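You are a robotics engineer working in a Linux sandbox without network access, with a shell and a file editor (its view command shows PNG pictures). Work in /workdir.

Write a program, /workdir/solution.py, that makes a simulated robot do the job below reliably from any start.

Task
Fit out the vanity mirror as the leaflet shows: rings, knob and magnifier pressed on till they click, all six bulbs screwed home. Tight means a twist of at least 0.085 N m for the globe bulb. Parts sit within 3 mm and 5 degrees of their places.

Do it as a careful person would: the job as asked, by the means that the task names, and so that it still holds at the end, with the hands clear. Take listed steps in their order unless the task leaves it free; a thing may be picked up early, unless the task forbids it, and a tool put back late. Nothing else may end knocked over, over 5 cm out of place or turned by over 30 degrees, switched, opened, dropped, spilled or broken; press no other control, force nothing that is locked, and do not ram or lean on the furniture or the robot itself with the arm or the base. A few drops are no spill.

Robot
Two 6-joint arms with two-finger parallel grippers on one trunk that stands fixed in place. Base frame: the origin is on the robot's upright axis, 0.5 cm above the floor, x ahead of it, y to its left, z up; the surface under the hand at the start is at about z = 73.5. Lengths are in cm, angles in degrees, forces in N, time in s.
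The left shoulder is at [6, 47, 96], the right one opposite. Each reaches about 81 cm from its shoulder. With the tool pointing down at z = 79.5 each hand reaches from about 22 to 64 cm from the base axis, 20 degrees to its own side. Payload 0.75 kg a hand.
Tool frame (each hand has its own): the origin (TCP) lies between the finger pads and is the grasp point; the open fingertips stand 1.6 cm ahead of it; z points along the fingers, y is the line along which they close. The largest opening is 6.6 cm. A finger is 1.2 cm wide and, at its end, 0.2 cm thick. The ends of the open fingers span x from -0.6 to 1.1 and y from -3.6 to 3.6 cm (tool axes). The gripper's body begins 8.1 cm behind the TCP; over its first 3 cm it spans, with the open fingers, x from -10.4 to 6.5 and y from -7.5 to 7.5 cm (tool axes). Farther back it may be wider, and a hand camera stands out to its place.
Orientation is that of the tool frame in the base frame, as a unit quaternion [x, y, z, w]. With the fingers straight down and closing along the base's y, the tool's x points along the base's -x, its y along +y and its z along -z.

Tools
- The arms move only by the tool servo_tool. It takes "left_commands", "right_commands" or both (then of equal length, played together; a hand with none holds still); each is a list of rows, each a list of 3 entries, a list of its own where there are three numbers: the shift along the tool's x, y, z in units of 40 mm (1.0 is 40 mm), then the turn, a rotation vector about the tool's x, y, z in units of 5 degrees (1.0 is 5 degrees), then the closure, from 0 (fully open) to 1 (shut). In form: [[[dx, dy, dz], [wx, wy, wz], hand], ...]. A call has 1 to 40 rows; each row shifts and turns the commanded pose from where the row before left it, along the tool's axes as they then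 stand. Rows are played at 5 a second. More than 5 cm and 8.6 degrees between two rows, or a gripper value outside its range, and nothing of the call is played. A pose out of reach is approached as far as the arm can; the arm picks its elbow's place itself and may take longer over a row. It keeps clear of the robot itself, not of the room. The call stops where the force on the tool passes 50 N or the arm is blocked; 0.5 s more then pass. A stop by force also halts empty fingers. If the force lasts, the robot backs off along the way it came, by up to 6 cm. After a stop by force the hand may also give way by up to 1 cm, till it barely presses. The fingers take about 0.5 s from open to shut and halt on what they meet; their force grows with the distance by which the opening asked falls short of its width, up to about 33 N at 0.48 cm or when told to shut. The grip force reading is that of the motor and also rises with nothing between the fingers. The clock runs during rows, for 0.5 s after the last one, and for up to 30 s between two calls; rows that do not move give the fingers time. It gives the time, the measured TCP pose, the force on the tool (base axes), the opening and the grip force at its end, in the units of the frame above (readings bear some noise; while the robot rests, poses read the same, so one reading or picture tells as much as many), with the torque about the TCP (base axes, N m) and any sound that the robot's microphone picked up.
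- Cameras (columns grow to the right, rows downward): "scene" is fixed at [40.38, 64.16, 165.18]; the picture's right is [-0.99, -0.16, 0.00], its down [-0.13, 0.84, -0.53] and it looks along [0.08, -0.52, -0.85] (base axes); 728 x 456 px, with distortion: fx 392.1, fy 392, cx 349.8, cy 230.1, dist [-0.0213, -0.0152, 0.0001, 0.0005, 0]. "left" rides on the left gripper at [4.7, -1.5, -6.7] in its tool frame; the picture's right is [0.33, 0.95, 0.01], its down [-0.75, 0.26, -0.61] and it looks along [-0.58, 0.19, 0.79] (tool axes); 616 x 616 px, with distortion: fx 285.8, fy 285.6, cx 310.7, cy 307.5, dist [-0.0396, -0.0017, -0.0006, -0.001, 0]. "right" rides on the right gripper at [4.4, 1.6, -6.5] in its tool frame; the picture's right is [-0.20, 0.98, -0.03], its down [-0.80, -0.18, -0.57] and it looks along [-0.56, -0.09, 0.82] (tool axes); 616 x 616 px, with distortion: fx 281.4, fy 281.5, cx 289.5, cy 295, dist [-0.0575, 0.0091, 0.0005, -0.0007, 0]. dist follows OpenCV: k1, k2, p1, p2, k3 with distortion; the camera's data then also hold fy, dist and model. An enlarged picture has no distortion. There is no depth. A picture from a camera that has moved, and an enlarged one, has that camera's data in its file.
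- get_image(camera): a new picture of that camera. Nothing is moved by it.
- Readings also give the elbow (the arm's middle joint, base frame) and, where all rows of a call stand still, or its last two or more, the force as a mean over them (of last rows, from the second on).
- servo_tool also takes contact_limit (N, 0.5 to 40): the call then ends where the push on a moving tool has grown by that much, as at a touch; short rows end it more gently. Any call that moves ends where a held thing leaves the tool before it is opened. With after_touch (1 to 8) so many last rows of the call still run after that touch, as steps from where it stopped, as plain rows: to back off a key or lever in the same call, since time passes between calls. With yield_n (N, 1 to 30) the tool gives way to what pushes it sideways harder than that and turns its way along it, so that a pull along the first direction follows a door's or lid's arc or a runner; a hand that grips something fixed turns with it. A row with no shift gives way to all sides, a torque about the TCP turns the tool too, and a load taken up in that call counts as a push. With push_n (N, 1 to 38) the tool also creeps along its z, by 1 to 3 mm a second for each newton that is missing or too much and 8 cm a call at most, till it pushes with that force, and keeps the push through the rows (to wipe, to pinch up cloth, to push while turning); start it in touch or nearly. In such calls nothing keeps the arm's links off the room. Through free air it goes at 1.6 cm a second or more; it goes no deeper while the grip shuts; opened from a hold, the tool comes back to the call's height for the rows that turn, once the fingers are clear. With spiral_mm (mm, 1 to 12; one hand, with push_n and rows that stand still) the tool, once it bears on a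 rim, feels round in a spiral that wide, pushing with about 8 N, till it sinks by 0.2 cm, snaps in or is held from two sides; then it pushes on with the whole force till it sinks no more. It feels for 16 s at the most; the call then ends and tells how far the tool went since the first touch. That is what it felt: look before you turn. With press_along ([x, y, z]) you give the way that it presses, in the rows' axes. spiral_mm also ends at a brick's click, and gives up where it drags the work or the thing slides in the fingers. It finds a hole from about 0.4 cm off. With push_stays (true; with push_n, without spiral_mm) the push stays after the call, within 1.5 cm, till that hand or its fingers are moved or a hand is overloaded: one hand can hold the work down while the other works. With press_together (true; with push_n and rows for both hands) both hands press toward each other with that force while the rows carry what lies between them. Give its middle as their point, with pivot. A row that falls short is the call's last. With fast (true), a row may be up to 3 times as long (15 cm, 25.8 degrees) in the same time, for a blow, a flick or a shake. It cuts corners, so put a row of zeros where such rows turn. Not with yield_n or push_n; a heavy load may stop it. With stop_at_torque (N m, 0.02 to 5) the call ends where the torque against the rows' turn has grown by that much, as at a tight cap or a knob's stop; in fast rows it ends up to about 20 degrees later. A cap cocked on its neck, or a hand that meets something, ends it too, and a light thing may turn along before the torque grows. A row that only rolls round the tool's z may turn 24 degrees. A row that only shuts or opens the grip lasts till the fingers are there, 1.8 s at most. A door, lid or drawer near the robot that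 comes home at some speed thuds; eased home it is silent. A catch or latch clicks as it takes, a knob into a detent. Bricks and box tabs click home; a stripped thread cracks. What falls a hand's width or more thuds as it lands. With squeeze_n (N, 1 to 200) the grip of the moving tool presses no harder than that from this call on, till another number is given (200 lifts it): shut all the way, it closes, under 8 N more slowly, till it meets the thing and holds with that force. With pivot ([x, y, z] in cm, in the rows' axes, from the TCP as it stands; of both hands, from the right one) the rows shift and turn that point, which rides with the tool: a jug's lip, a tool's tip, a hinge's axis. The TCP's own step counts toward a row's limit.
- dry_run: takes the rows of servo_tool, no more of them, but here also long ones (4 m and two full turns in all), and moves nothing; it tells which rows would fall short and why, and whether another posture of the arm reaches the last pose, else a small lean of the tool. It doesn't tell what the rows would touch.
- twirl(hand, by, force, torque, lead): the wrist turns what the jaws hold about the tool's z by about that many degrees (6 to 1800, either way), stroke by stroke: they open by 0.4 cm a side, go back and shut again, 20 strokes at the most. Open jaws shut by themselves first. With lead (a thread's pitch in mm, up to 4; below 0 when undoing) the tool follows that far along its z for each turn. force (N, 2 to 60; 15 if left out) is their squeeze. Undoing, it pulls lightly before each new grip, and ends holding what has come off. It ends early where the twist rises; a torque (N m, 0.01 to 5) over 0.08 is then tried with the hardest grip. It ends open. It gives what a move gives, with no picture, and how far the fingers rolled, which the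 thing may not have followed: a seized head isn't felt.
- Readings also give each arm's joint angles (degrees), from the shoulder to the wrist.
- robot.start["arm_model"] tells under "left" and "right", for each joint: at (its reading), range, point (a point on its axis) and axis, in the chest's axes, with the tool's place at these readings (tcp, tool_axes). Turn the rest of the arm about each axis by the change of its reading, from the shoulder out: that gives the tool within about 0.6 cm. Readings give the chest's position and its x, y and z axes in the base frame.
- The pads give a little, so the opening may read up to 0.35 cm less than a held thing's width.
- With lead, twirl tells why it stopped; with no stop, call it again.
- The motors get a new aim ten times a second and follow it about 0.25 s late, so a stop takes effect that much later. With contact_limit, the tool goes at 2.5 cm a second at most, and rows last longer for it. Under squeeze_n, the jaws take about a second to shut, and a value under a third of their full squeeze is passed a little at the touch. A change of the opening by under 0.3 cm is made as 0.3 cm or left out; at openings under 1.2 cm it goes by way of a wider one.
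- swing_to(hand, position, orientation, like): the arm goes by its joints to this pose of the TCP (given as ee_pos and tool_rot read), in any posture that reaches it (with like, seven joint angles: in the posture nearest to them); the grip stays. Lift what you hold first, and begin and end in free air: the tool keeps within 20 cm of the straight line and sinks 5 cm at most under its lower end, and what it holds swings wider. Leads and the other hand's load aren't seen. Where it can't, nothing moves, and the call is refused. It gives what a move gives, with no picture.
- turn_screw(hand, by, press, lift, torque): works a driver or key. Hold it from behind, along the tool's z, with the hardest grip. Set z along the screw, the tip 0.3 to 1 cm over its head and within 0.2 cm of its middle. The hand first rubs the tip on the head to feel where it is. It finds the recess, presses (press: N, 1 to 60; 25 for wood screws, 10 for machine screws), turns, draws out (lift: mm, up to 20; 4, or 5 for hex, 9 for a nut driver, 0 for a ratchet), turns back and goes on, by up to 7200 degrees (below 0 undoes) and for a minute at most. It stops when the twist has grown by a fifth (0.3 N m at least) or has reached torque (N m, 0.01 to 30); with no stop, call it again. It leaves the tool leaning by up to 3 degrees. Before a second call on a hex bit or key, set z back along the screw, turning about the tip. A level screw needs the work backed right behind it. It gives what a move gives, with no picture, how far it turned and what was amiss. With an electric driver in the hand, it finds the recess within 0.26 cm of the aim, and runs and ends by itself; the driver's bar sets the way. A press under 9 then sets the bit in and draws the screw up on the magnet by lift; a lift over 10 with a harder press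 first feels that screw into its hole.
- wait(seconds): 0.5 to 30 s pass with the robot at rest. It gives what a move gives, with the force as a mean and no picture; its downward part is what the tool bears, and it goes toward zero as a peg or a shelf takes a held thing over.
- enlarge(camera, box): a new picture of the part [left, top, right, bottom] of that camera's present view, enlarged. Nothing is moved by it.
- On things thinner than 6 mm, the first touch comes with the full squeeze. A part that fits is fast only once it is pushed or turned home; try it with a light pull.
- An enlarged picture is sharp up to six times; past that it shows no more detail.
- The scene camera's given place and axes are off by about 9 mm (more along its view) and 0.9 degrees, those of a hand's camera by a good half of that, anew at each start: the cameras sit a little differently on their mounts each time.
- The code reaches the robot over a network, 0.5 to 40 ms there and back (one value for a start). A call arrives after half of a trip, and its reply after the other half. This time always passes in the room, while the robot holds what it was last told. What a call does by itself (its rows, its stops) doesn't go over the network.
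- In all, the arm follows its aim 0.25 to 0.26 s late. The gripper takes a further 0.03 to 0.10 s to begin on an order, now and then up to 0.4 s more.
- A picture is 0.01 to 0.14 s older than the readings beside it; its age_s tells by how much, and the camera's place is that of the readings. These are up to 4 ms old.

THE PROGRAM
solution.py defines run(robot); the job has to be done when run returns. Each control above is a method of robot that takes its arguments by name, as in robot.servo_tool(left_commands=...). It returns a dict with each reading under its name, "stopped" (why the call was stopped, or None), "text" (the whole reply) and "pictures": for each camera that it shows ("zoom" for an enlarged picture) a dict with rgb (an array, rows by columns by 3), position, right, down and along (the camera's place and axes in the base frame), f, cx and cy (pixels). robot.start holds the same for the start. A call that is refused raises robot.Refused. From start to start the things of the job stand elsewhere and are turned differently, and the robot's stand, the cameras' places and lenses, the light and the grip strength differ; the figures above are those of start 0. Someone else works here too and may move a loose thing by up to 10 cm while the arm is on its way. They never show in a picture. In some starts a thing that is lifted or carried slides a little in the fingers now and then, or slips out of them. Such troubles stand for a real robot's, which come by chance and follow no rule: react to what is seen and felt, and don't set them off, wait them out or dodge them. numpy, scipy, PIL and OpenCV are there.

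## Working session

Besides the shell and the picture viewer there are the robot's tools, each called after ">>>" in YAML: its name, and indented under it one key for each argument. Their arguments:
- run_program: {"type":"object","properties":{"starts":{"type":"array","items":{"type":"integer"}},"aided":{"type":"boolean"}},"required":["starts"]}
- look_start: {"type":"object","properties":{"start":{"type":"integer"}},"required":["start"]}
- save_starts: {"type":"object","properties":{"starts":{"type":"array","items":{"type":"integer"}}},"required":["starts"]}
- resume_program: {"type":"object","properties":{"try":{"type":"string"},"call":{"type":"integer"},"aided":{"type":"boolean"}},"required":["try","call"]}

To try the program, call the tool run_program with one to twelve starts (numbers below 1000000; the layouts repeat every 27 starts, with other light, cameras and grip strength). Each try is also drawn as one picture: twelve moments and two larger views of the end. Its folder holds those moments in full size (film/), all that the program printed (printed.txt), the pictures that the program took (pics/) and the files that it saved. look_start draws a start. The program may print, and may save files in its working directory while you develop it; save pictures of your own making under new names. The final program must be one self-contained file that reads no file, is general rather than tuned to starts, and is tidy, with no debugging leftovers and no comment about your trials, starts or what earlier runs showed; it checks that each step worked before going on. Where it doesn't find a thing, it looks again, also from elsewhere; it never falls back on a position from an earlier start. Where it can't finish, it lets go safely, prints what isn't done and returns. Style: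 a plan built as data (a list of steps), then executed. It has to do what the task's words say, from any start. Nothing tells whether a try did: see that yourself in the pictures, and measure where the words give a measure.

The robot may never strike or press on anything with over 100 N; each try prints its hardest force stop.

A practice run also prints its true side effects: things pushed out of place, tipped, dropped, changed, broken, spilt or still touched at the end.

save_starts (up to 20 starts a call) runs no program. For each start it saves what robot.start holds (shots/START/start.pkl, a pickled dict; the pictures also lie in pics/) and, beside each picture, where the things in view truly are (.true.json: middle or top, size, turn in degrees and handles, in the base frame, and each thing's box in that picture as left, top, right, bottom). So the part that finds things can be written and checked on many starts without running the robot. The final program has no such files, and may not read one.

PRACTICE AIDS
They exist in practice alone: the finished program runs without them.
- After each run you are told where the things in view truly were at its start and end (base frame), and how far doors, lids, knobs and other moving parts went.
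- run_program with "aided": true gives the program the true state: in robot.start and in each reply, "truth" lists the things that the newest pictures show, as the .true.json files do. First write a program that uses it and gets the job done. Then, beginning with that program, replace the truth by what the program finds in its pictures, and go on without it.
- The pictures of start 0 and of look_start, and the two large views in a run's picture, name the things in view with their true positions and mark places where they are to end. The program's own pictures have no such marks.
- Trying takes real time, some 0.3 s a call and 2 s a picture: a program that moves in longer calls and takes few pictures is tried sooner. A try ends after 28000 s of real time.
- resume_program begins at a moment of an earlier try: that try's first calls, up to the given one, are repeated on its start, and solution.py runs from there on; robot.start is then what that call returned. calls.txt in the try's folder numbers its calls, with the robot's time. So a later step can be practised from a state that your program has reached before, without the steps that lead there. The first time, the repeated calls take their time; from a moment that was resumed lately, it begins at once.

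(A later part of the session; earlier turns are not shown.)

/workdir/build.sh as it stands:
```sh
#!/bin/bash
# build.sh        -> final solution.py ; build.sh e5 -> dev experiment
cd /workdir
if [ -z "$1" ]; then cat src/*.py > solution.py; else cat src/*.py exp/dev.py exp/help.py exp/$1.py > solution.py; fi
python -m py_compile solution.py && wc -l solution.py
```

>>> run_program:
  starts: [448,449,450,451,452,453,454,455,456,457,458,459]

```text
start 448: the program ran to its end; ended at 1726 s after 987 calls; force stops 0; side effects: none; picture: runs/060_start448/film.png
truly, at the start (base frame, cm): 
truly, at the end (base frame, cm): 
Setback: the bulb sits badly in the fingers
The mirror is fitted out.

start 449: the program ran to its end; ended at 1774 s after 996 calls; force stops 0; side effects: none; picture: runs/060_start449/film.png
truly, at the start (base frame, cm): 
truly, at the end (base frame, cm): 
The mirror is fitted out.

start 450: the program ran to its end; ended at 1678 s after 983 calls; force stops 0; side effects: none; picture: runs/060_start450/film.png
truly, at the start (base frame, cm): vanity mirror middle [41.8, 4.3, 75.7], turned -84.0 degrees; trim ring middle [66.3, -28.7, 74.3], turned -66.0 degrees; trim ring middle [39.4, -24.2, 74.3], turned -4.0 degrees; trim ring middle [50.3, -21.2, 74.3], turned 139.0 degrees; trim ring middle [50.7, -30.3, 74.3], turned -146.0 degrees; trim ring middle [46.4, -35.0, 74.3], turned -82.0 degrees; trim ring middle [60.3, -10.0, 74.3], turned -2.0 degrees; globe bulb middle [62.6, 35.5, 75.2], turned 86.0 degrees; globe bulb middle [25.7, 22.8, 75.2], turned 81.0 degrees; globe bulb middle [60.0, 18.7, 75.2], turned -104.0 degrees; globe bulb middle [28.1, 31.7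, 75.2], turned -84.0 degrees; globe bulb middle [37.4, 48.6, 75.2], turned -56.0 degrees; globe bulb middle [54.7, 27.9, 75.2], turned -137.0 degrees; dimmer knob middle [64.8, -18.4, 74.5], turned -14.0 degrees; magnifying mirror middle [35.5, -31.8, 74.4], turned 164.0 degrees; bulb rack middle [41.9, 30.6, 74.7], turned -85.0 degrees
truly, at the end (base frame, cm): vanity mirror middle [41.0, 4.5, 75.7], turned -85.0 degrees; trim ring middle [32.1, 15.4, 76.9], turned -52.0 degrees; trim ring middle [42.5, -7.0, 76.9], turned -48.0 degrees; trim ring middle [50.9, -6.3, 76.9], turned 166.0 degrees; trim ring middle [34.0, -7.7, 76.9], turned 128.0 degrees; trim ring middle [40.6, 16.1, 76.9], turned 174.0 degrees; trim ring middle [49.1, 16.8, 76.9], turned 7.0 degrees; globe bulb middle [49.1, 16.8, 79.5], turned -27.0 degrees; globe bulb middle [34.0, -7.7, 79.5], turned 20.0 degrees; globe bulb middle [42.5, -7.0, 79.5], turned 72.0 degrees; globe bulb middle [40.6, 16.1, 79.5], turned -29.0 degrees; globe bulb middle [50.9, -6.3, 79.5], turned 92.0 degrees; globe bulb middle [32.1, 15.4, 79.5], turned 91.0 degrees; dimmer knob middle [31.4, -0.3, 77.1], turned -151.0 degrees; magnifying mirror middle [30.8, 7.2, 77.0], turned -17.0 degrees; bulb rack middle [41.9, 30.6, 74.7], turned -85.0 degrees
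Setback: the knob is no longer where it was
The mirror is fitted out.

start 451: the program ran to its end; ended at 1723 s after 1001 calls; force stops 0; side effects: none; picture: runs/060_start451/film.png
truly, at the start (base frame, cm): vanity mirror middle [47.6, 1.3, 76.6], turned -95.0 degrees; trim ring middle [40.3, -26.7, 75.2], turned 39.0 degrees; trim ring middle [50.6, -34.1, 75.2], turned -4.0 degrees; trim ring middle [53.1, -18.4, 75.2], turned -68.0 degrees; trim ring middle [35.1, -20.4, 75.2], turned 36.0 degrees; trim ring middle [41.3, -16.9, 75.2], turned -161.0 degrees; trim ring middle [57.6, -36.5, 75.2], turned 97.0 degrees; globe bulb middle [35.5, 23.2, 76.1], turned -158.0 degrees; globe bulb middle [36.0, 45.1, 76.1], turned -150.0 degrees; globe bulb middle [66.4, 12.3, 76.1], turned 175.0 degrees; globe bulb middle [62.3, 33.3, 76.0], turned 48.0 degrees; globe bulb middle [56.4, 42.0, 76.1], turned -91.0 degrees; globe bulb middle [65.8, 22.2, 76.1], turned -112.0 degrees; dimmer knob middle [70.7, -28.5, 75.4], turned -82.0 degrees; magnifying mirror middle [38.7, -39.2, 75.3], turned -58.0 degrees; bulb rack middle [49.0, 30.8, 75.6], turned -93.0 degrees
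truly, at the end (base frame, cm): vanity mirror middle [46.9, 1.4, 76.6], turned -96.0 degrees; trim ring middle [57.0, 12.1, 77.8], turned -6.0 degrees; trim ring middle [37.8, -9.3, 77.8], turned -144.0 degrees; trim ring middle [48.5, 12.9, 77.8], turned -69.0 degrees; trim ring middle [40.1, 13.8, 77.8], turned 154.0 degrees; trim ring middle [54.7, -11.0, 77.8], turned 154.0 degrees; globe bulb middle [40.1, 13.8, 80.4], turned -14.0 degrees; globe bulb middle [54.7, -11.0, 80.4], turned 75.0 degrees; globe bulb middle [48.5, 12.9, 80.4], turned -29.0 degrees; globe bulb middle [57.0, 12.1, 80.4], turned 2.0 degrees; dimmer knob middle [36.6, -1.6, 78.0], turned -112.0 degrees; magnifying mirror middle [37.3, 5.9, 77.9], turned 19.0 degrees; bulb rack middle [49.0, 30.8, 75.6], turned -93.0 degrees
Setback: the magnifier is no longer where it was
The mirror is fitted out.

start 452: the program ran to its end; ended at 1572 s after 875 calls; force stops 0; side effects: none; picture: runs/060_start452/film.png
truly, at the start (base frame, cm): 
truly, at the end (base frame, cm): 
The mirror is fitted out.

start 453: the program ran to its end; ended at 2569 s after 1413 calls; force stops 0; side effects: none; picture: runs/060_start453/film.png
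truly, at the start (base frame, cm): vanity mirror middle [50.9, -2.1, 75.8], turned -8.0 degrees; trim ring middle [30.8, -22.7, 74.4], turned 22.0 degrees; trim ring middle [45.2, -36.7, 74.4], turned 76.0 degrees; trim ring middle [61.4, -27.3, 74.4], turned 29.0 degrees; trim ring middle [51.5, -42.6, 74.4], turned 95.0 degrees; trim ring middle [67.7, -35.6, 74.4], turned -56.0 degrees; trim ring middle [34.8, -39.8, 74.4], turned 6.0 degrees; globe bulb middle [62.8, 31.7, 75.4], turned 69.0 degrees; globe bulb middle [35.6, 32.9, 75.4], turned -23.0 degrees; globe bulb middle [64.4, 20.4, 75.3], turned 53.0 degrees; globe bulb middle [58.8, 16.5, 75.3], turned -81.0 degrees; globe bulb middle [56.9, 40.2, 75.3], turned -87.0 degrees; globe bulb middle [31.6, 20.4, 75.4], turned 92.0 degrees; dimmer knob middle [40.1, -27.8, 74.6], turned -58.0 degrees; magnifying mirror middle [55.3, -26.7, 74.5], turned 105.0 degrees; bulb rack middle [49.0, 25.8, 74.8], turned -96.0 degrees
truly, at the end (base frame, cm): vanity mirror middle [50.6, -2.8, 75.8], turned -14.0 degrees; trim ring middle [62.0, -5.1, 77.0], turned -118.0 degrees; trim ring middle [37.4, -7.8, 77.0], turned 130.0 degrees; trim ring middle [60.0, -13.3, 77.0], turned 38.0 degrees; trim ring middle [64.0, 3.2, 77.0], turned 57.0 degrees; trim ring middle [41.4, 8.7, 77.0], turned -30.0 degrees; trim ring middle [39.4, 0.4, 77.0], turned -74.0 degrees; globe bulb middle [37.4, -7.8, 79.6], turned 59.0 degrees; globe bulb middle [64.0, 3.2, 79.6], turned 69.0 degrees; globe bulb middle [39.4, 0.4, 79.6], turned 75.0 degrees; globe bulb middle [41.4, 8.7, 79.6], turned -30.0 degrees; globe bulb middle [60.0, -13.3, 79.6], turned 174.0 degrees; globe bulb middle [62.0, -5.1, 79.6], turned 114.0 degrees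; dimmer knob middle [52.1, -13.5, 77.2], turned 102.0 degrees; magnifying mirror middle [44.8, -11.7, 77.1], turned 144.0 degrees; bulb rack middle [49.0, 25.8, 74.8], turned -96.0 degrees
The mirror is fitted out.

start 454: the program ran to its end; ended at 2208 s after 1371 calls; force stops 0; side effects: none; picture: runs/060_start454/film.png
truly, at the start (base frame, cm): vanity mirror middle [43.3, -4.1, 75.7], turned -179.0 degrees; trim ring middle [48.5, -21.4, 74.3], turned 25.0 degrees; trim ring middle [35.5, -44.3, 74.3], turned -169.0 degrees; trim ring middle [66.1, -16.2, 74.3], turned -170.0 degrees; trim ring middle [58.5, -39.7, 74.3], turned 5.0 degrees; trim ring middle [43.6, -31.4, 74.3], turned -151.0 degrees; trim ring middle [32.1, -32.4, 74.3], turned 69.0 degrees; globe bulb middle [64.1, 34.0, 75.2], turned 40.0 degrees; globe bulb middle [64.3, 22.8, 75.2], turned 24.0 degrees; globe bulb middle [50.2, 36.3, 75.2], turned -62.0 degrees; globe bulb middle [36.9, 35.6, 75.2], turned 130.0 degrees; globe bulb middle [64.0, -5.0, 75.2], turned -162.0 degrees; globe bulb middle [63.7, 10.1, 75.2], turned 73.0 degrees; dimmer knob middle [39.5, -24.8, 74.5], turned 47.0 degrees; magnifying mirror middle [54.9, -29.5, 74.4], turned -165.0 degrees; bulb rack middle [46.0, 24.2, 74.7], turned -89.0 degrees
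truly, at the end (base frame, cm): vanity mirror middle [42.5, -4.4, 75.7], turned 177.0 degrees; trim ring middle [31.3, 4.1, 76.9], turned -68.0 degrees; trim ring middle [53.7, -13.9, 76.9], turned 98.0 degrees; globe bulb middle [53.7, -13.9, 79.5], turned -168.0 degrees; globe bulb middle [30.5, -12.9, 79.5], turned -17.0 degrees; globe bulb middle [54.1, -5.4, 79.5], turned 42.0 degrees; globe bulb middle [63.9, -4.7, 75.2], turned -163.0 degrees; dimmer knob middle [39.0, 5.8, 77.1], turned -46.0 degrees; bulb rack middle [46.0, 24.2, 74.7], turned -89.0 degrees; folded pink t-shirt middle [46.7, 85.7, 76.6], turned -88.0 degrees
Setback: the fingers missed the bulb
Setback: no bulb lies where it can be taken
Setback: no bulb lies where it can be taken
Setback: no bulb lies where it can be taken
Setback: no bulb lies where it can be taken
Setback: no bulb lies where it can be taken
Setback: no bulb lies where it can be taken
Setback: no bulb lies where it can be taken
Not done: bulb.

start 455: the program ran to its end; ended at 2158 s after 1202 calls; force stops 0; side effects: none; picture: runs/060_start455/film.png
truly, at the start (base frame, cm): vanity mirror middle [48.3, 4.7, 75.7], turned -179.0 degrees; trim ring middle [65.6, -25.0, 74.2], turned 138.0 degrees; trim ring middle [50.1, -40.7, 74.2], turned -125.0 degrees; trim ring middle [52.1, -19.8, 74.2], turned 132.0 degrees; trim ring middle [43.5, -22.6, 74.2], turned -7.0 degrees; trim ring middle [71.0, -18.8, 74.2], turned 18.0 degrees; trim ring middle [60.6, -33.0, 74.2], turned 46.0 degrees; globe bulb middle [62.2, 26.0, 75.1], turned 55.0 degrees; globe bulb middle [43.9, 42.2, 75.2], turned 132.0 degrees; globe bulb middle [31.9, 31.6, 75.2], turned -97.0 degrees; globe bulb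 middle [44.6, 25.8, 77.3], turned 160.0 degrees; globe bulb middle [35.9, 37.9, 75.2], turned 149.0 degrees; globe bulb middle [62.5, 35.2, 75.2], turned 32.0 degrees; dimmer knob middle [46.2, -32.4, 74.4], turned -95.0 degrees; magnifying mirror middle [57.8, -25.4, 74.3], turned -33.0 degrees; bulb rack middle [44.8, 29.2, 74.6], turned -94.0 degrees
truly, at the end (base frame, cm): vanity mirror middle [47.8, 5.0, 75.7], turned 179.0 degrees; trim ring middle [36.2, 4.6, 76.8], turned -87.0 degrees; trim ring middle [59.3, -4.2, 76.8], turned 46.0 degrees; trim ring middle [59.4, 4.3, 76.8], turned 169.0 degrees; trim ring middle [36.3, 13.1, 76.8], turned 15.0 degrees; trim ring middle [36.1, -3.9, 76.8], turned 175.0 degrees; globe bulb middle [59.4, 4.3, 79.5], turned 138.0 degrees; globe bulb middle [36.2, 4.6, 79.5], turned 117.0 degrees; globe bulb middle [59.3, -4.2, 79.5], turned -98.0 degrees; globe bulb middle [36.3, 13.1, 79.5], turned 0.0 degrees; globe bulb middle [36.1, -3.9, 79.5], turned 107.0 degrees; dimmer knob middle [43.9, 15.0, 77.1], turned -96.0 degrees; magnifying mirror middle [51.4, 14.9, 76.9], turned 55.0 degrees; bulb rack middle [44.8, 29.2, 74.6], turned -94.0 degrees
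Setback: the left arm was stopped: stopped in row 13 (left hand): the held thing left the tool; the commanded pose is now the measured one
The mirror is fitted out.

start 456: the program ran to its end; ended at 2349 s after 1424 calls; force stops 0; side effects: none; picture: runs/060_start456/film.png
truly, at the start (base frame, cm): vanity mirror middle [45.7, -4.5, 76.8], turned -96.0 degrees; trim ring middle [62.1, -15.8, 75.3], turned -175.0 degrees; trim ring middle [50.8, -32.0, 75.3], turned -121.0 degrees; trim ring middle [43.2, -34.9, 75.3], turned 148.0 degrees; trim ring middle [36.5, -23.8, 75.3], turned -150.0 degrees; trim ring middle [55.0, -41.1, 75.3], turned 70.0 degrees; trim ring middle [35.4, -41.8, 75.3], turned -162.0 degrees; globe bulb middle [34.4, 23.0, 76.2], turned -53.0 degrees; globe bulb middle [62.4, 17.7, 76.3], turned 129.0 degrees; globe bulb middle [44.2, 36.7, 76.2], turned 103.0 degrees; globe bulb middle [37.4, 35.7, 76.3], turned -45.0 degrees; globe bulb middle [40.9, 14.0, 76.3], turned 100.0 degrees; globe bulb middle [58.1, 34.0, 76.2], turned 116.0 degrees; dimmer knob middle [41.6, -25.5, 75.5], turned -128.0 degrees; magnifying mirror middle [60.9, -24.4, 75.4], turned 109.0 degrees; bulb rack middle [48.0, 22.1, 75.7], turned -96.0 degrees
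truly, at the end (base frame, cm): vanity mirror middle [45.1, -4.3, 76.8], turned -97.0 degrees; trim ring middle [52.6, -16.9, 77.9], turned -176.0 degrees; trim ring middle [47.0, 7.2, 77.9], turned 43.0 degrees; trim ring middle [35.7, -14.8, 77.9], turned -47.0 degrees; trim ring middle [44.2, -15.8, 77.9], turned 10.0 degrees; trim ring middle [38.6, 8.2, 77.9], turned -37.0 degrees; trim ring middle [55.5, 6.1, 77.9], turned 108.0 degrees; globe bulb middle [44.2, -15.8, 80.5], turned 31.0 degrees; globe bulb middle [47.0, 7.2, 80.5], turned -14.0 degrees; globe bulb middle [35.7, -14.8, 80.5], turned 75.0 degrees; globe bulb middle [52.6, -16.9, 80.5], turned -152.0 degrees; globe bulb middle [41.3, 14.0, 76.3], turned 103.0 degrees; globe bulb middle [55.5, 6.1, 80.5], turned 31.0 degrees; dimmer knob middle [34.7, -7.0, 78.1], turned -7.0 degrees; magnifying mirror middle [35.6, 0.4, 78.0], turned -102.0 degrees; bulb rack middle [47.9, 22.3, 75.7], turned -97.0 degrees
Setback: the fingers missed the bulb
Setback: the fingers missed the bulb
Setback: no bulb lies where it can be taken
Setback: no bulb lies where it can be taken
Setback: the bulb is no longer where it was
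Setback: the bulb is no longer where it was
Setback: the bulb is no longer where it was
Setback: the bulb is no longer where it was
Not done: bulb.

start 457: the program ran to its end; ended at 1714 s after 983 calls; force stops 0; side effects: none; picture: runs/060_start457/film.png
truly, at the start (base frame, cm): vanity mirror middle [40.4, -5.3, 75.5], turned -96.0 degrees; trim ring middle [28.5, -30.4, 74.1], turned -8.0 degrees; trim ring middle [44.3, -31.1, 74.1], turned -152.0 degrees; trim ring middle [67.8, -24.5, 74.1], turned 77.0 degrees; trim ring middle [52.9, -34.0, 74.1], turned 2.0 degrees; trim ring middle [48.5, -38.6, 74.1], turned 32.0 degrees; trim ring middle [56.1, -25.2, 74.1], turned -147.0 degrees; globe bulb middle [30.5, 21.8, 75.0], turned -148.0 degrees; globe bulb middle [46.2, 28.3, 77.2], turned -1.0 degrees; globe bulb middle [73.0, 31.3, 75.0], turned -53.0 degrees; globe bulb middle [62.6, 13.5, 75.0], turned -45.0 degrees; globe bulb middle [42.7, 39.7, 75.0], turned 76.0 degrees; globe bulb middle [51.1, 14.5, 75.0], turned -117.0 degrees; dimmer knob middle [34.2, -48.3, 74.3], turned -93.0 degrees; magnifying mirror middle [55.7, -41.7, 74.2], turned 21.0 degrees; bulb rack middle [46.6, 24.8, 74.5], turned -83.0 degrees
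truly, at the end (base frame, cm): vanity mirror middle [40.1, -5.3, 75.5], turned -96.0 degrees; trim ring middle [50.2, 5.3, 76.7], turned -131.0 degrees; trim ring middle [47.8, -17.8, 76.7], turned -18.0 degrees; trim ring middle [33.3, 7.1, 76.7], turned 168.0 degrees; trim ring middle [41.8, 6.2, 76.7], turned -104.0 degrees; trim ring middle [30.9, -16.0, 76.7], turned -143.0 degrees; trim ring middle [39.4, -16.9, 76.7], turned -26.0 degrees; globe bulb middle [47.8, -17.8, 79.3], turned -134.0 degrees; globe bulb middle [39.4, -16.9, 79.3], turned 89.0 degrees; globe bulb middle [41.8, 6.2, 79.3], turned -44.0 degrees; globe bulb middle [33.3, 7.1, 79.3], turned -16.0 degrees; globe bulb middle [30.9, -16.0, 79.3], turned 15.0 degrees; globe bulb middle [50.2, 5.3, 79.3], turned 1.0 degrees; dimmer knob middle [29.7, -8.2, 76.9], turned -153.0 degrees; magnifying mirror middle [30.5, -0.8, 76.8], turned 51.0 degrees; bulb rack middle [46.6, 24.8, 74.5], turned -83.0 degrees
Setback: the bulb is no longer where it was
The mirror is fitted out.

start 458: the program ran to its end; ended at 1620 s after 931 calls; force stops 0; side effects: none; picture: runs/060_start458/film.png
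truly, at the start (base frame, cm): vanity mirror middle [40.9, -5.1, 75.7], turned -100.0 degrees; trim ring middle [47.6, -48.1, 74.2], turned -49.0 degrees; trim ring middle [42.1, -40.9, 74.2], turned -41.0 degrees; trim ring middle [48.1, -34.4, 74.2], turned 124.0 degrees; trim ring middle [39.0, -30.5, 74.2], turned -153.0 degrees; trim ring middle [60.3, -41.4, 74.2], turned -171.0 degrees; trim ring middle [57.8, -16.3, 74.2], turned 44.0 degrees; globe bulb middle [58.2, 13.1, 75.1], turned -166.0 degrees; globe bulb middle [65.5, 20.5, 75.1], turned 150.0 degrees; globe bulb middle [60.5, -3.9, 75.1], turned -33.0 degrees; globe bulb middle [28.3, 22.2, 75.2], turned -6.0 degrees; globe bulb middle [57.6, 22.6, 75.1], turned -179.0 degrees; globe bulb middle [30.3, 30.2, 75.1], turned -131.0 degrees; dimmer knob middle [34.4, -39.9, 74.4], turned -167.0 degrees; magnifying mirror middle [39.1, -54.8, 74.3], turned 60.0 degrees; bulb rack middle [42.6, 19.5, 74.6], turned -92.0 degrees
truly, at the end (base frame, cm): vanity mirror middle [40.1, -5.0, 75.7], turned -100.0 degrees; trim ring middle [50.9, 4.9, 76.8], turned -156.0 degrees; trim ring middle [38.6, -16.5, 76.8], turned -54.0 degrees; trim ring middle [30.2, -15.1, 76.8], turned 93.0 degrees; trim ring middle [47.0, -18.0, 76.8], turned 110.0 degrees; trim ring middle [42.5, 6.3, 76.8], turned -96.0 degrees; trim ring middle [34.2, 7.8, 76.8], turned 163.0 degrees; globe bulb middle [30.2, -15.1, 79.5], turned -15.0 degrees; globe bulb middle [34.2, 7.8, 79.5], turned -1.0 degrees; globe bulb middle [47.0, -18.0, 79.5], turned -137.0 degrees; globe bulb middle [50.9, 4.9, 79.5], turned 1.0 degrees; globe bulb middle [38.6, -16.5, 79.5], turned 30.0 degrees; globe bulb middle [42.5, 6.3, 79.5],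 turned -44.0 degrees; dimmer knob middle [29.5, -7.3, 77.1], turned 92.0 degrees; magnifying mirror middle [30.8, 0.1, 76.9], turned 0.0 degrees; bulb rack middle [42.6, 19.5, 74.6], turned -92.0 degrees
The mirror is fitted out.

start 459: the program ran to its end; ended at 2071 s after 1141 calls; force stops 0; side effects: none; picture: runs/060_start459/film.png
truly, at the start (base frame, cm): vanity mirror middle [52.8, 6.6, 75.6], turned -102.0 degrees; trim ring middle [57.7, -17.9, 74.1], turned -90.0 degrees; trim ring middle [45.6, -36.5, 74.1], turned -11.0 degrees; trim ring middle [43.1, -25.7, 74.1], turned 157.0 degrees; trim ring middle [53.0, -21.4, 74.1], turned -124.0 degrees; trim ring middle [39.3, -32.5, 74.1], turned -60.0 degrees; trim ring middle [55.7, -27.3, 74.1], turned -63.0 degrees; globe bulb middle [72.7, 27.7, 75.0], turned 75.0 degrees; globe bulb middle [53.6, 43.5, 75.0], turned 165.0 degrees; globe bulb middle [64.1, 41.3, 75.7], turned -164.0 degrees; globe bulb middle [70.6, 37.8, 75.0], turned 17.0 degrees; globe bulb middle [46.2, 48.9, 75.0], turned 26.0 degrees; globe bulb middle [43.3, 36.7, 75.0], turned 135.0 degrees; dimmer knob middle [55.4, -37.0, 74.3], turned 28.0 degrees; magnifying mirror middle [63.7, -22.7, 74.2], turned 172.0 degrees; bulb rack middle [56.0, 32.2, 74.5], turned 86.0 degrees
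truly, at the end (base frame, cm): vanity mirror middle [52.3, 7.4, 75.6], turned -101.0 degrees; trim ring middle [50.7, -4.1, 76.7], turned -49.0 degrees; trim ring middle [63.3, 17.1, 76.7], turned 166.0 degrees; trim ring middle [59.0, -5.7, 76.7], turned 38.0 degrees; trim ring middle [54.9, 18.7, 76.7], turned 102.0 degrees; trim ring middle [42.3, -2.6, 76.7], turned 120.0 degrees; trim ring middle [46.6, 20.2, 76.7], turned 58.0 degrees; globe bulb middle [46.6, 20.2, 79.3], turned -15.0 degrees; globe bulb middle [50.7, -4.1, 79.3], turned 89.0 degrees; globe bulb middle [63.3, 17.1, 79.3], turned 18.0 degrees; globe bulb middle [42.3, -2.6, 79.3], turned 121.0 degrees; globe bulb middle [59.0, -5.7, 79.3], turned 151.0 degrees; globe bulb middle [54.9, 18.7, 79.3], turned -28.0 degrees; dimmer knob middle [41.7, 5.3, 76.9], turned -151.0 degrees; magnifying mirror middle [43.1, 12.7, 76.8], turned 143.0 degrees; bulb rack middle [56.0, 32.2, 74.5], turned 86.0 degrees
The mirror is fitted out.
```

```bash
cd /workdir && md5sum solution.py; ls runs/060_start454 runs/060_start456; ls runs/060_start454/pics | wc -l; head -c 1500 runs/060_start454/calls.txt
```

```text
43bf0f776cc8cc48e7e858f66f6e2a18  solution.py
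runs/060_start454:
calls.txt
film
film.png
pics
printed.txt
solution.py

runs/060_start456:
calls.txt
film
film.png
pics
printed.txt
solution.py
612
1 1.9 s swing_to
2 3.6 s swing_to
3 6.1 s servo_tool
4 6.2 s get_image
5 8.9 s servo_tool
6 8.9 s get_image
7 10.4 s servo_tool
8 10.4 s get_image
9 12.4 s servo_tool
10 12.4 s get_image
11 14.3 s servo_tool
12 14.3 s get_image
13 17.5 s servo_tool
14 17.5 s get_image
15 19.2 s servo_tool
16 19.2 s get_image
17 21.0 s servo_tool
18 21.0 s get_image
19 22.7 s servo_tool
20 22.7 s get_image
21 24.5 s servo_tool
22 24.5 s get_image
23 27.0 s servo_tool
24 29.8 s servo_tool
25 29.8 s get_image
26 32.5 s servo_tool
27 32.5 s get_image
28 34.0 s servo_tool
29 34.0 s get_image
30 35.8 s servo_tool
31 35.8 s get_image
32 37.5 s servo_tool
33 37.5 s get_image
34 40.7 s servo_tool
35 40.7 s get_image
36 42.4 s servo_tool
37 42.4 s get_image
38 44.2 s servo_tool
39 44.2 s get_image
40 45.9 s servo_tool
41 45.9 s get_image
42 47.7 s servo_tool
43 47.7 s get_image
44 50.2 s servo_tool
45 64.6 s servo_tool
46 64.6 s get_image
47 68.8 s servo_tool
48 68.8 s get_image
49 71.4 s servo_tool
50 71.5 s get_image
51 75.2 s servo_tool
52 78.2 s servo_tool
53 78.2 s get_image
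54 82.4 s servo_tool
55 82.4 s get_image
56 85.0 s servo_tool
57 85.0 s get_image
58 88.2 s servo_tool
59 98.0 s servo_tool
60 100.5 s servo_tool
61 101.3 s swing_to
62 102.6 s servo_tool
63 102.6 s get_image
64 104.0 s servo_tool
65 106.1 s servo_tool
66 107.4 s servo_tool
67 109.3 s servo_tool
68 109.3 s get_image
69 110.7 s servo_tool
70 115.6 s servo_tool
71 116.4 s swing_to
72 117.7 s servo_tool
73 117.7 s get_image
74 11
```

View /workdir/runs/060_start454/film.png

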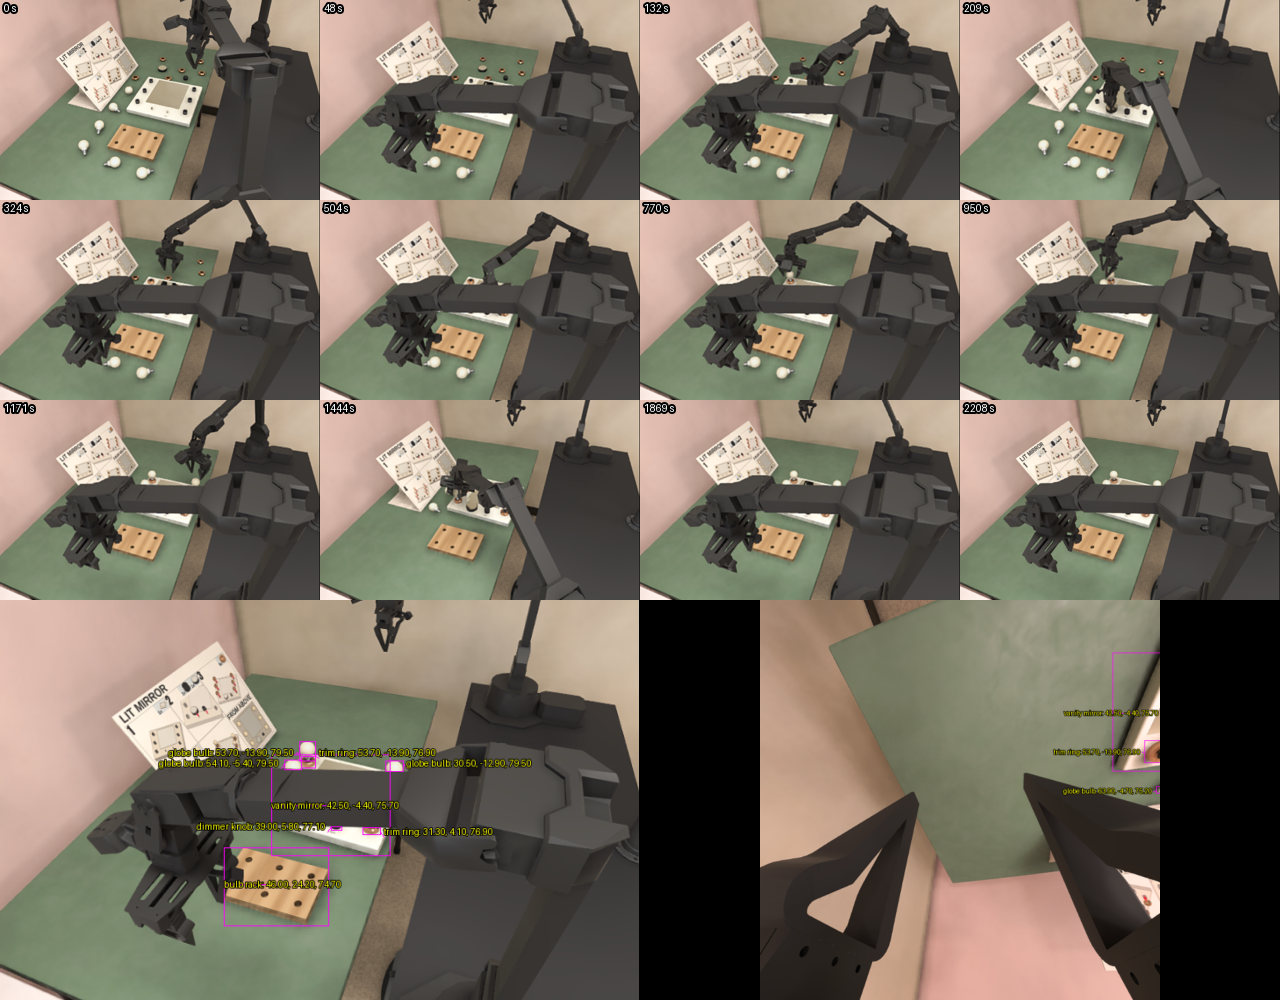

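View /workdir/runs/060_start456/film.png

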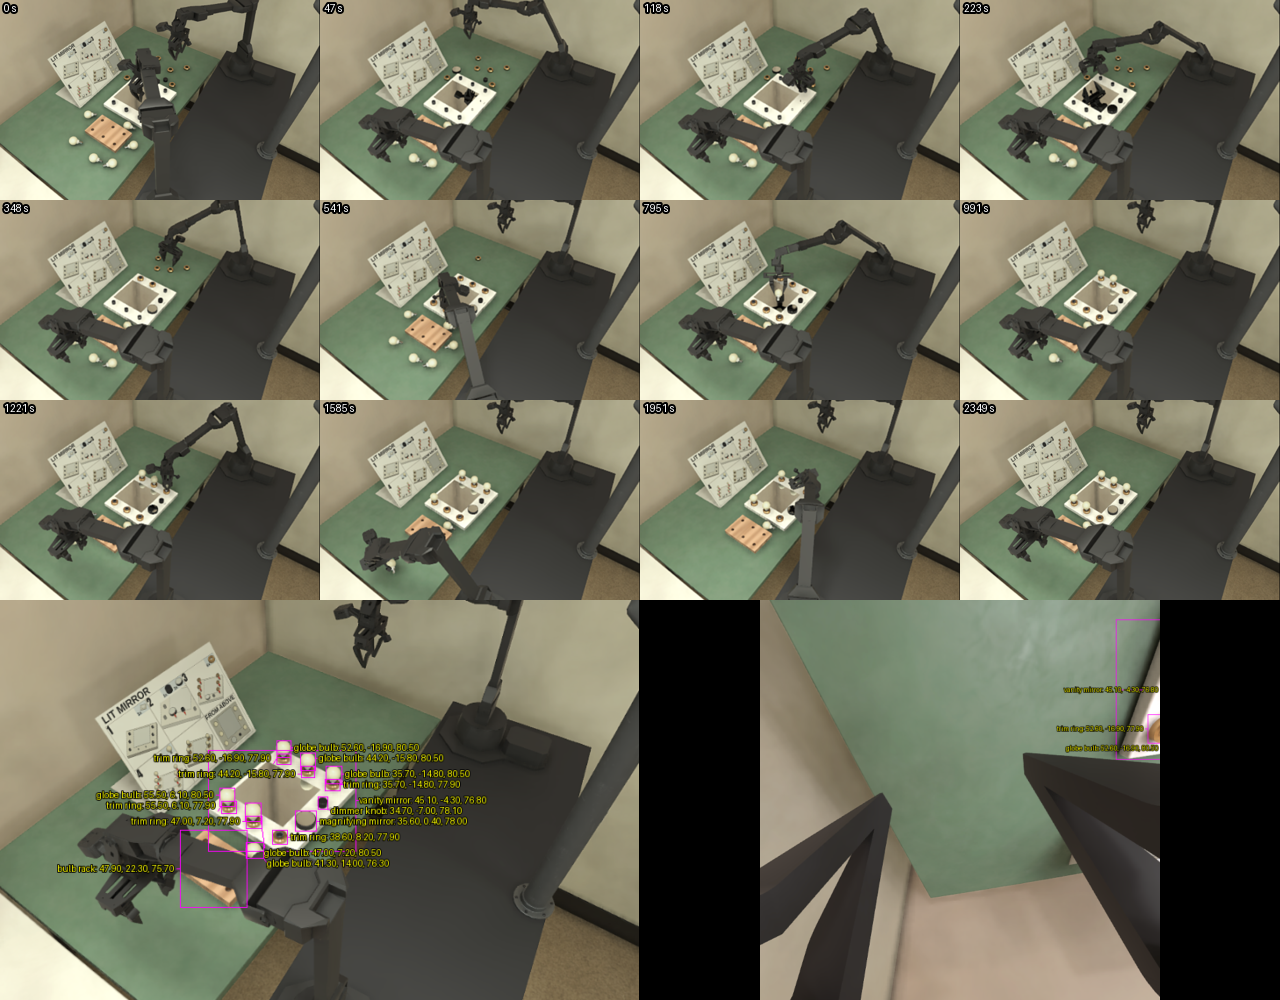

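```bash
cd /workdir && ./build.sh empty && cat src/e_arm.py
```

```text
2227 solution.py


# ---------------------------------------------------------------- arms

LOWEST = np.array([-170.0, -100.0, 25.0, -160.0, 10.0, -171.0])
HIGHEST = np.array([170.0, 70.0, 150.0, 160.0, 121.0, 171.0])
EASY_MARGINS, SPARE_MARGINS = np.array([[10.0, 3.0, 12.0, 30.0, 25.0, 12.0], [4.0, 4.0, 13.0, 10.0, 7.0, 8.0]])
TUCKED, FOLDED, HOME, STRETCHED = np.array([[0.0, -15.0, 120.0, 0.0, 100.0, 0.0], [0.0, -15.0, 120.0, 0.0, 77.0, 0.0],
                                            [0.0, 2.0, 103.0, 0.0, 75.0, 0.0], [0.0, 35.0, 54.0, 0.0, 91.0, 0.0]])
WAIST, TWIST = np.eye(6)[[0, 5]]


def refined(hand, q, tool, turn_spread):
    """Joint readings made finer by a reading of the tool's pose."""
    weights = 1.0 / np.square([0.01] * 3 + [turn_spread] * 3)
    slopes, stiffness = jacobian(hand, q), np.eye(6) / 0.04 ** 2
    pull = slopes.T * weights
    return q + np.linalg.solve(pull @ slopes + stiffness, pull @ forward(hand, q).step_to(tool))


def closure_for(opening):
    return float(np.clip(1.0 - opening / FULL_OPENING, 0.0, 1.0))


def camera_pose(picture):
    left, _, right = np.linalg.svd(np.array([picture["right"], picture["down"], picture["along"]], float).T)
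    return Pose(left @ right, np.array(picture["position"], float))


class Arm:
    """One arm, led along paths of joint angles. A soft joint trails its command by its friction, so each
    joint's command leads it by as much as it has been found to need in that direction."""

    STIFFNESS = np.array([4.0, 4.5, 4.0, 2.0, 2.5, 0.3])
    USUAL_LEADS = np.array([[0.15, -0.2, 0.0, 0.2, 0.2, 0.1], [-0.15, -2.2, -0.65, -0.2, -0.35, -0.1]])
    NEGLIGIBLE = np.array([0.015, 0.015, 0.025, 0.05, 0.05, 0.1])

    def __init__(self, robot, hand, calibration):
        self.robot, self.hand, self.calibration = robot, hand, calibration
        self.closure, self.clicked, self.palette, self.load, self.shunned = 0.0, False, None, None, []
        self.stops_in_a_row = 0
        self.read(robot.start)
        self.q = np.delete(robot.start["arm_model"][hand]["at"], 2).astype(float)
        self.command, self.way, self.leads = self.q.copy(), -np.ones(6), self.USUAL_LEADS.copy()
        self.given_mount = forward(hand, self.q).inverse() @ camera_pose(robot.start["pictures"][hand])
        self.mount = self.given_mount

    def read(self, reply):
        def reading(name):
            return np.array(reply[f"{self.hand}_{name}"], float)

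        tool = Pose(Rotation.from_quat(reading("tool_rot")).as_matrix(), reading("ee_pos"))
        self.q = refined(self.hand, np.delete(reading("joint angles"), 2), tool, 0.05)
        self.force = reading("mean force" if f"{self.hand}_mean force" in reply else "wrist_force")
        self.torque, self.opening = reading("torque"), float(reading("grip_width"))
        self.stopped = reply.get("stopped")
        self.stops_in_a_row = self.stops_in_a_row + 1 if self.stopped else 0
        self.listen(reply)

    def listen(self, reply):
        self.clicked |= any(sound in str(reply.get("heard")) for sound in ("snap", "click"))

    @property
    def pose(self):
        return self.calibration.tool(self.hand, self.q)

    @property
    def at_home(self):
        return bool(np.abs(self.q - HOME).max() < 6.0)

    def carried(self):
        """The load, which is kept in the tool's frame, as it stands in the room."""
        return self.load and replace(self.load, pose=self.pose @ self.load.pose)

    def strain(self, poses):
        """How near the arm is at each of these true tool poses to its limits, or to a posture in which something
        went wrong; infinite beyond the limits."""
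        q = self.calibration.joints(self.hand, poses)
        room = np.minimum(q - LOWEST, HIGHEST - q)
        cost = 3.0 * np.sum(ramp(room, EASY_MARGINS, 0.0) ** 2, axis=-1) + (q[..., 3] / 110.0) ** 2
        for posture in self.shunned:
            cost += 4.0 * ramp(np.linalg.norm(q - posture, axis=-1), 70.0, 0.0)
        return np.where(np.all(room >= 0.0, axis=-1), cost, np.inf)

    def reaches(self, pose):
        q = self.calibration.joints(self.hand, pose)
        return bool(np.all((q > LOWEST - SPARE_MARGINS) & (q < HIGHEST + SPARE_MARGINS)))

    def joints(self, pose):
        """The joint readings for a true tool pose."""
        if not self.reaches(pose):
            raise Trouble(f"the {self.hand} arm cannot reach that far")
        return self.calibration.joints(self.hand, pose)

    def jump(self, goal):
        """Swings to these joint readings by the robot's own means, which also makes its command known."""
        tool = forward(self.hand, goal)
        self.read(self.robot.swing_to(hand=self.hand, position=list(tool.p), like=list(np.insert(goal, 2, 0.0)),
                                      orientation=list(Rotation.from_matrix(tool.R).as_quat())))
        self.command = np.array(goal, float)

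    def play(self, rows, command, **options):
        """Plays rows that end at this command, unless they are stopped."""
        self.read(self.robot.servo_tool(**{f"{self.hand}_commands": rows}, **options))
        self.command = self.q.copy() if self.stopped else command

    def send(self, commands, **options):
        """Plays commanded joint angles, one row for each; a step too long for a row is split."""
        rows, ends, before = [], [], self.command
        for command in commands:
            step = forward(self.hand, before).step_to(forward(self.hand, command))
            pieces = int(max(norm(step[:3]) / 4.5, norm(step[3:]) / 7.8)) + 1
            for end in segment(before, command, pieces + 1)[1:]:
                shift = forward(self.hand, before).inverse() @ forward(self.hand, end)
                rows.append([list(shift.p / 4.0), list(turn_of(shift.R) / 5.0), self.closure])
                ends.append(end)
                before = end
        for first in range(0, len(rows), 40):
            self.play(rows[first:first + 40], ends[first:first + 40][-1], **options)
            if self.stopped:
                return False
        return True

    def lead(self):
        return np.where(self.way > 0.0, self.leads[0], self.leads[1])

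    def follow(self, path, free=True, **options):
        """Moves through these joint readings and tells whether it got through unstopped. On short ways
        through free air it learns the leads."""
        start, reached, command, commands = self.q, self.q, self.command, []
        for q in path:
            moving = (np.abs(q - reached) > self.NEGLIGIBLE) | (self.way * (q - reached) > 0.0) & (reached != start)
            self.way = np.where(moving, np.sign(q - reached), self.way)
            reached = np.where(moving, q, reached)
            command = np.where(moving, reached + self.lead(), command)
            commands.append(command)
        if not self.send(commands, **options):
            return False
        if free and len(path) < 10:
            slid = (self.way * (self.q - start) > 0.3) & (self.way == [[1.0], [-1.0]])
            self.leads += 0.17 * slid * (self.command - self.q - self.lead())
        return True

    def move(self, path):
        """Follows a path through free air."""
        if not self.follow(path):
            raise Trouble(f"the {self.hand} arm was stopped: {self.stopped}")

    def arc(self, start, goal):
        """The joint readings along the even way between two postures."""
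        length = norm(forward(self.hand, goal).p - forward(self.hand, start).p)
        return list(segment(start, goal, int(max(length / 3.2, np.abs(goal - start).max() / 6.0)) + 2)[1:])

    def swing(self, goal):
        self.move(self.arc(self.q, goal) + [goal])

    def line(self, goal, pace):
        """The joint readings along the straight way to a pose, easing out at the end."""
        start = self.pose
        step = start.step_to(goal)
        count = int(max(norm(step[:3]) / pace, norm(step[3:]) / 5.0)) + 1
        shares = np.r_[np.arange(1, count) / count, 1.0 - 0.5 / count, 1.0 - 0.2 / count, 1.0, 1.0]
        return [self.joints(start.nudged(share * step)) for share in shares]

    def glide(self, goal, pace=1.5):
        self.move(self.line(goal, pace))

    def settle(self, goal):
        """Comes straight down to a pose, and aims beyond it where friction keeps the hand too high or aside."""
        beyond = np.zeros(3)
        for _ in range(3):
            self.follow(self.line(goal.shifted(beyond), 1.0), free=False)
            off = self.pose.p - goal.p
            beyond = np.clip(beyond - 0.8 * off, -0.8, 0.8)
            if off[2] < 0.28 and norm(flat(off)) < 0.45 or self.stopped or not self.reaches(goal.shifted(beyond)):
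                break

    def centre(self, posture):
        """Brings the open hand back to its place in a posture if it has sprung aside or up, or sagged far."""
        for _ in range(3):
            way_back = (posture - self.q) * (1.0 - TWIST)
            off = self.pose.p - self.calibration.tool(self.hand, self.q + way_back).p
            if norm(flat(off)) > 0.35 or not -0.8 < off[2] < 0.4:
                self.follow([self.q + share * way_back for share in (0.5, 0.8, 1.0, 1.0)])

    def raised(self, pose, by):
        """The pose lifted by as much of this as the arm can."""
        lifts = np.linspace(0.0, by, 12)
        return pose.shifted(Z * max([0.0] + [h for h in lifts if np.isfinite(self.strain(pose.shifted(Z * h)))]))

    def rise(self, by):
        self.glide(self.raised(self.pose, by), 2.0)

    def back_off(self, by):
        """Rises from a touch."""
        self.follow(self.line(self.raised(self.pose, by), 1.5), free=False)

    def grip(self, opening, squeeze=200):
        self.closure = closure_for(opening)
        self.send([self.command] * (3 if squeeze == 200 else 6), squeeze_n=squeeze)

    def open_to(self, opening):
        """Opens the fingers; if they are caught in a ring, they are drawn out of it first."""
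        self.grip(opening)
        if self.opening < 2.2 < opening - 1.0:
            self.grip(0.0)
            self.back_off(4.0)
            self.grip(opening)

    def roll(self, angle, opening, squeeze):
        """Sets the fingers and then rolls about the tool's z. Tells whether it got through unstopped."""
        count, waits = int(abs(angle) / 22.0) + 1, 5 * (closure_for(opening) != self.closure)
        self.closure = closure_for(opening)
        steps = [0.0] * waits + [angle / count] * count + [0.0]
        self.play([[[0.0, 0.0, 0.0], [0.0, 0.0, step / 5.0], self.closure] for step in steps],
                  self.command + TWIST * SIDE[self.hand] * angle, squeeze_n=squeeze)
        return not self.stopped

    def feel_round(self):
        """Bears down and feels round in a spiral till what the fingers hold sinks into place."""
        rows = [[[0.0, 0.0, 0.0], [0.0, 0.0, 0.0], self.closure]] * 3
        self.play(rows, self.command, push_n=8, spiral_mm=3, press_along=list(-self.pose.R[2]))
        if not self.stopped:
            self.jump(self.q)

    def bear_down(self, point, force):
        """The change of the command that adds this force at a point which rests on something."""
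        _, points, axes = links(self.hand, self.q)
        return np.cross(axes, point - points) @ force / 100.0 / self.STIFFNESS

    def look(self):
        reply = self.robot.get_image(camera=self.hand)
        self.listen(reply)
        picture = reply["pictures"][self.hand]
        self.q = refined(self.hand, self.q, camera_pose(picture) @ self.given_mount.inverse(), 0.02)
        view = HandView(picture, self)
        view.place()
        return view

    def find_mount(self, views):
        """Learns from the open fingers' outline how the camera truly sits on the hand."""
        view, tool = copy.copy(views[0]), upright(np.zeros(3))
        view.image = np.max([other.image for other in views], axis=0)
        view.pose, view.covered = self.given_mount, np.zeros_like(view.covered)
        start = best_shift(view, open_fingers, tool, view.pose.R.T[:2], 1.3, 3.0, np.arange(-1.8, 1.9, 0.3))
        fit = fit_pose(view, open_fingers, tool, spread([0.6] * 3, [0.3] * 3), (12, 8, 5, 3, 2), start)
        self.mount = fit.pose.inverse() @ self.given_mount
        return fit.support


class HandView(View):
    """A picture from a hand's camera, which can be placed anew when more is known of the arm."""

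    def __init__(self, picture, arm):
        super().__init__(picture)
        self.arm, self.q, self.opening = arm, arm.q, arm.opening

    def place(self):
        tool = self.arm.calibration.tool(self.arm.hand, self.q)
        self.pose = tool @ self.arm.mount
        self.covered[:] = 0
        cover_fingers(self, tool, self.opening)
```

>>> run_program:
  starts: [454,456]
  aided: true

```text
start 454: the program ran to its end; ended at 2161 s after 1331 calls; force stops 0; side effects: none; picture: runs/061_start454/film.png
truly, at the start (base frame, cm): vanity mirror middle [43.3, -4.1, 75.7], turned -179.0 degrees; trim ring middle [48.5, -21.4, 74.3], turned 25.0 degrees; trim ring middle [35.5, -44.3, 74.3], turned -169.0 degrees; trim ring middle [66.1, -16.2, 74.3], turned -170.0 degrees; trim ring middle [58.5, -39.7, 74.3], turned 5.0 degrees; trim ring middle [43.6, -31.4, 74.3], turned -151.0 degrees; trim ring middle [32.1, -32.4, 74.3], turned 69.0 degrees; globe bulb middle [64.1, 34.0, 75.2], turned 40.0 degrees; globe bulb middle [64.3, 22.8, 75.2], turned 24.0 degrees; globe bulb middle [50.2, 36.3, 75.2], turned -62.0 degrees; globe bulb middle [36.9, 35.6, 75.2], turned 130.0 degrees; globe bulb middle [64.0, -5.0, 75.2], turned -162.0 degrees; globe bulb middle [63.7, 10.1, 75.2], turned 73.0 degrees; dimmer knob middle [39.5, -24.8, 74.5], turned 47.0 degrees; magnifying mirror middle [54.9, -29.5, 74.4], turned -165.0 degrees; bulb rack middle [46.0, 24.2, 74.7], turned -89.0 degrees
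truly, at the end (base frame, cm): vanity mirror middle [42.4, -5.5, 75.7], turned 178.0 degrees; trim ring middle [31.1, 3.0, 76.9], turned 157.0 degrees; trim ring middle [53.6, -15.0, 76.9], turned 92.0 degrees; globe bulb middle [30.4, -14.0, 79.5], turned 180.0 degrees; globe bulb middle [54.0, -6.5, 79.5], turned 59.0 degrees; globe bulb middle [53.6, -15.0, 79.5], turned -168.0 degrees; globe bulb middle [64.0, -5.0, 75.2], turned -162.0 degrees; bulb rack middle [46.0, 24.2, 74.7], turned -89.0 degrees; folded pink t-shirt middle [46.7, 85.7, 76.6], turned -88.0 degrees
Setback: the fingers missed the ring
Setback: no bulb lies where it can be taken
Setback: no bulb lies where it can be taken
Setback: no bulb lies where it can be taken
Setback: no bulb lies where it can be taken
Setback: no bulb lies where it can be taken
Setback: no bulb lies where it can be taken
Setback: no bulb lies where it can be taken
Not done: bulb.
calls 1331 pics 310 t 2161 cpu 100

start 456: the program ran to its end; ended at 2014 s after 1154 calls; force stops 0; side effects: none; picture: runs/061_start456/film.png
truly, at the start (base frame, cm): vanity mirror middle [45.7, -4.5, 76.8], turned -96.0 degrees; trim ring middle [62.1, -15.8, 75.3], turned -175.0 degrees; trim ring middle [50.8, -32.0, 75.3], turned -121.0 degrees; trim ring middle [43.2, -34.9, 75.3], turned 148.0 degrees; trim ring middle [36.5, -23.8, 75.3], turned -150.0 degrees; trim ring middle [55.0, -41.1, 75.3], turned 70.0 degrees; trim ring middle [35.4, -41.8, 75.3], turned -162.0 degrees; globe bulb middle [34.4, 23.0, 76.2], turned -53.0 degrees; globe bulb middle [62.4, 17.7, 76.3], turned 129.0 degrees; globe bulb middle [44.2, 36.7, 76.2], turned 103.0 degrees; globe bulb middle [37.4, 35.7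, 76.3], turned -45.0 degrees; globe bulb middle [40.9, 14.0, 76.3], turned 100.0 degrees; globe bulb middle [58.1, 34.0, 76.2], turned 116.0 degrees; dimmer knob middle [41.6, -25.5, 75.5], turned -128.0 degrees; magnifying mirror middle [60.9, -24.4, 75.4], turned 109.0 degrees; bulb rack middle [48.0, 22.1, 75.7], turned -96.0 degrees
truly, at the end (base frame, cm): vanity mirror middle [45.0, -4.3, 76.8], turned -96.0 degrees; trim ring middle [52.8, -16.8, 77.9], turned -113.0 degrees; trim ring middle [46.7, 7.2, 77.9], turned 44.0 degrees; trim ring middle [35.8, -15.0, 77.9], turned -42.0 degrees; trim ring middle [44.3, -15.9, 77.9], turned 15.0 degrees; trim ring middle [38.2, 8.0, 77.9], turned -25.0 degrees; trim ring middle [55.1, 6.3, 77.9], turned 109.0 degrees; globe bulb middle [55.1, 6.3, 80.5], turned 16.0 degrees; globe bulb middle [38.2, 8.0, 80.5], turned -14.0 degrees; globe bulb middle [35.8, -15.0, 80.5], turned 76.0 degrees; globe bulb middle [44.3, -15.9, 80.5], turned 31.0 degrees; globe bulb middle [52.8, -16.8, 80.5], turned -151.0 degrees; globe bulb middle [46.7, 7.2, 80.5], turned 2.0 degrees; dimmer knob middle [34.6, -7.3, 78.1], turned -69.0 degrees; magnifying mirror middle [35.4, 0.2, 78.0], turned 95.0 degrees; bulb rack middle [48.0, 22.2, 75.7], turned -97.0 degrees
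Setback: the ring is no longer where it was
Setback: the fingers missed the bulb
The mirror is fitted out.
calls 1154 pics 200 t 2014 cpu 84
```

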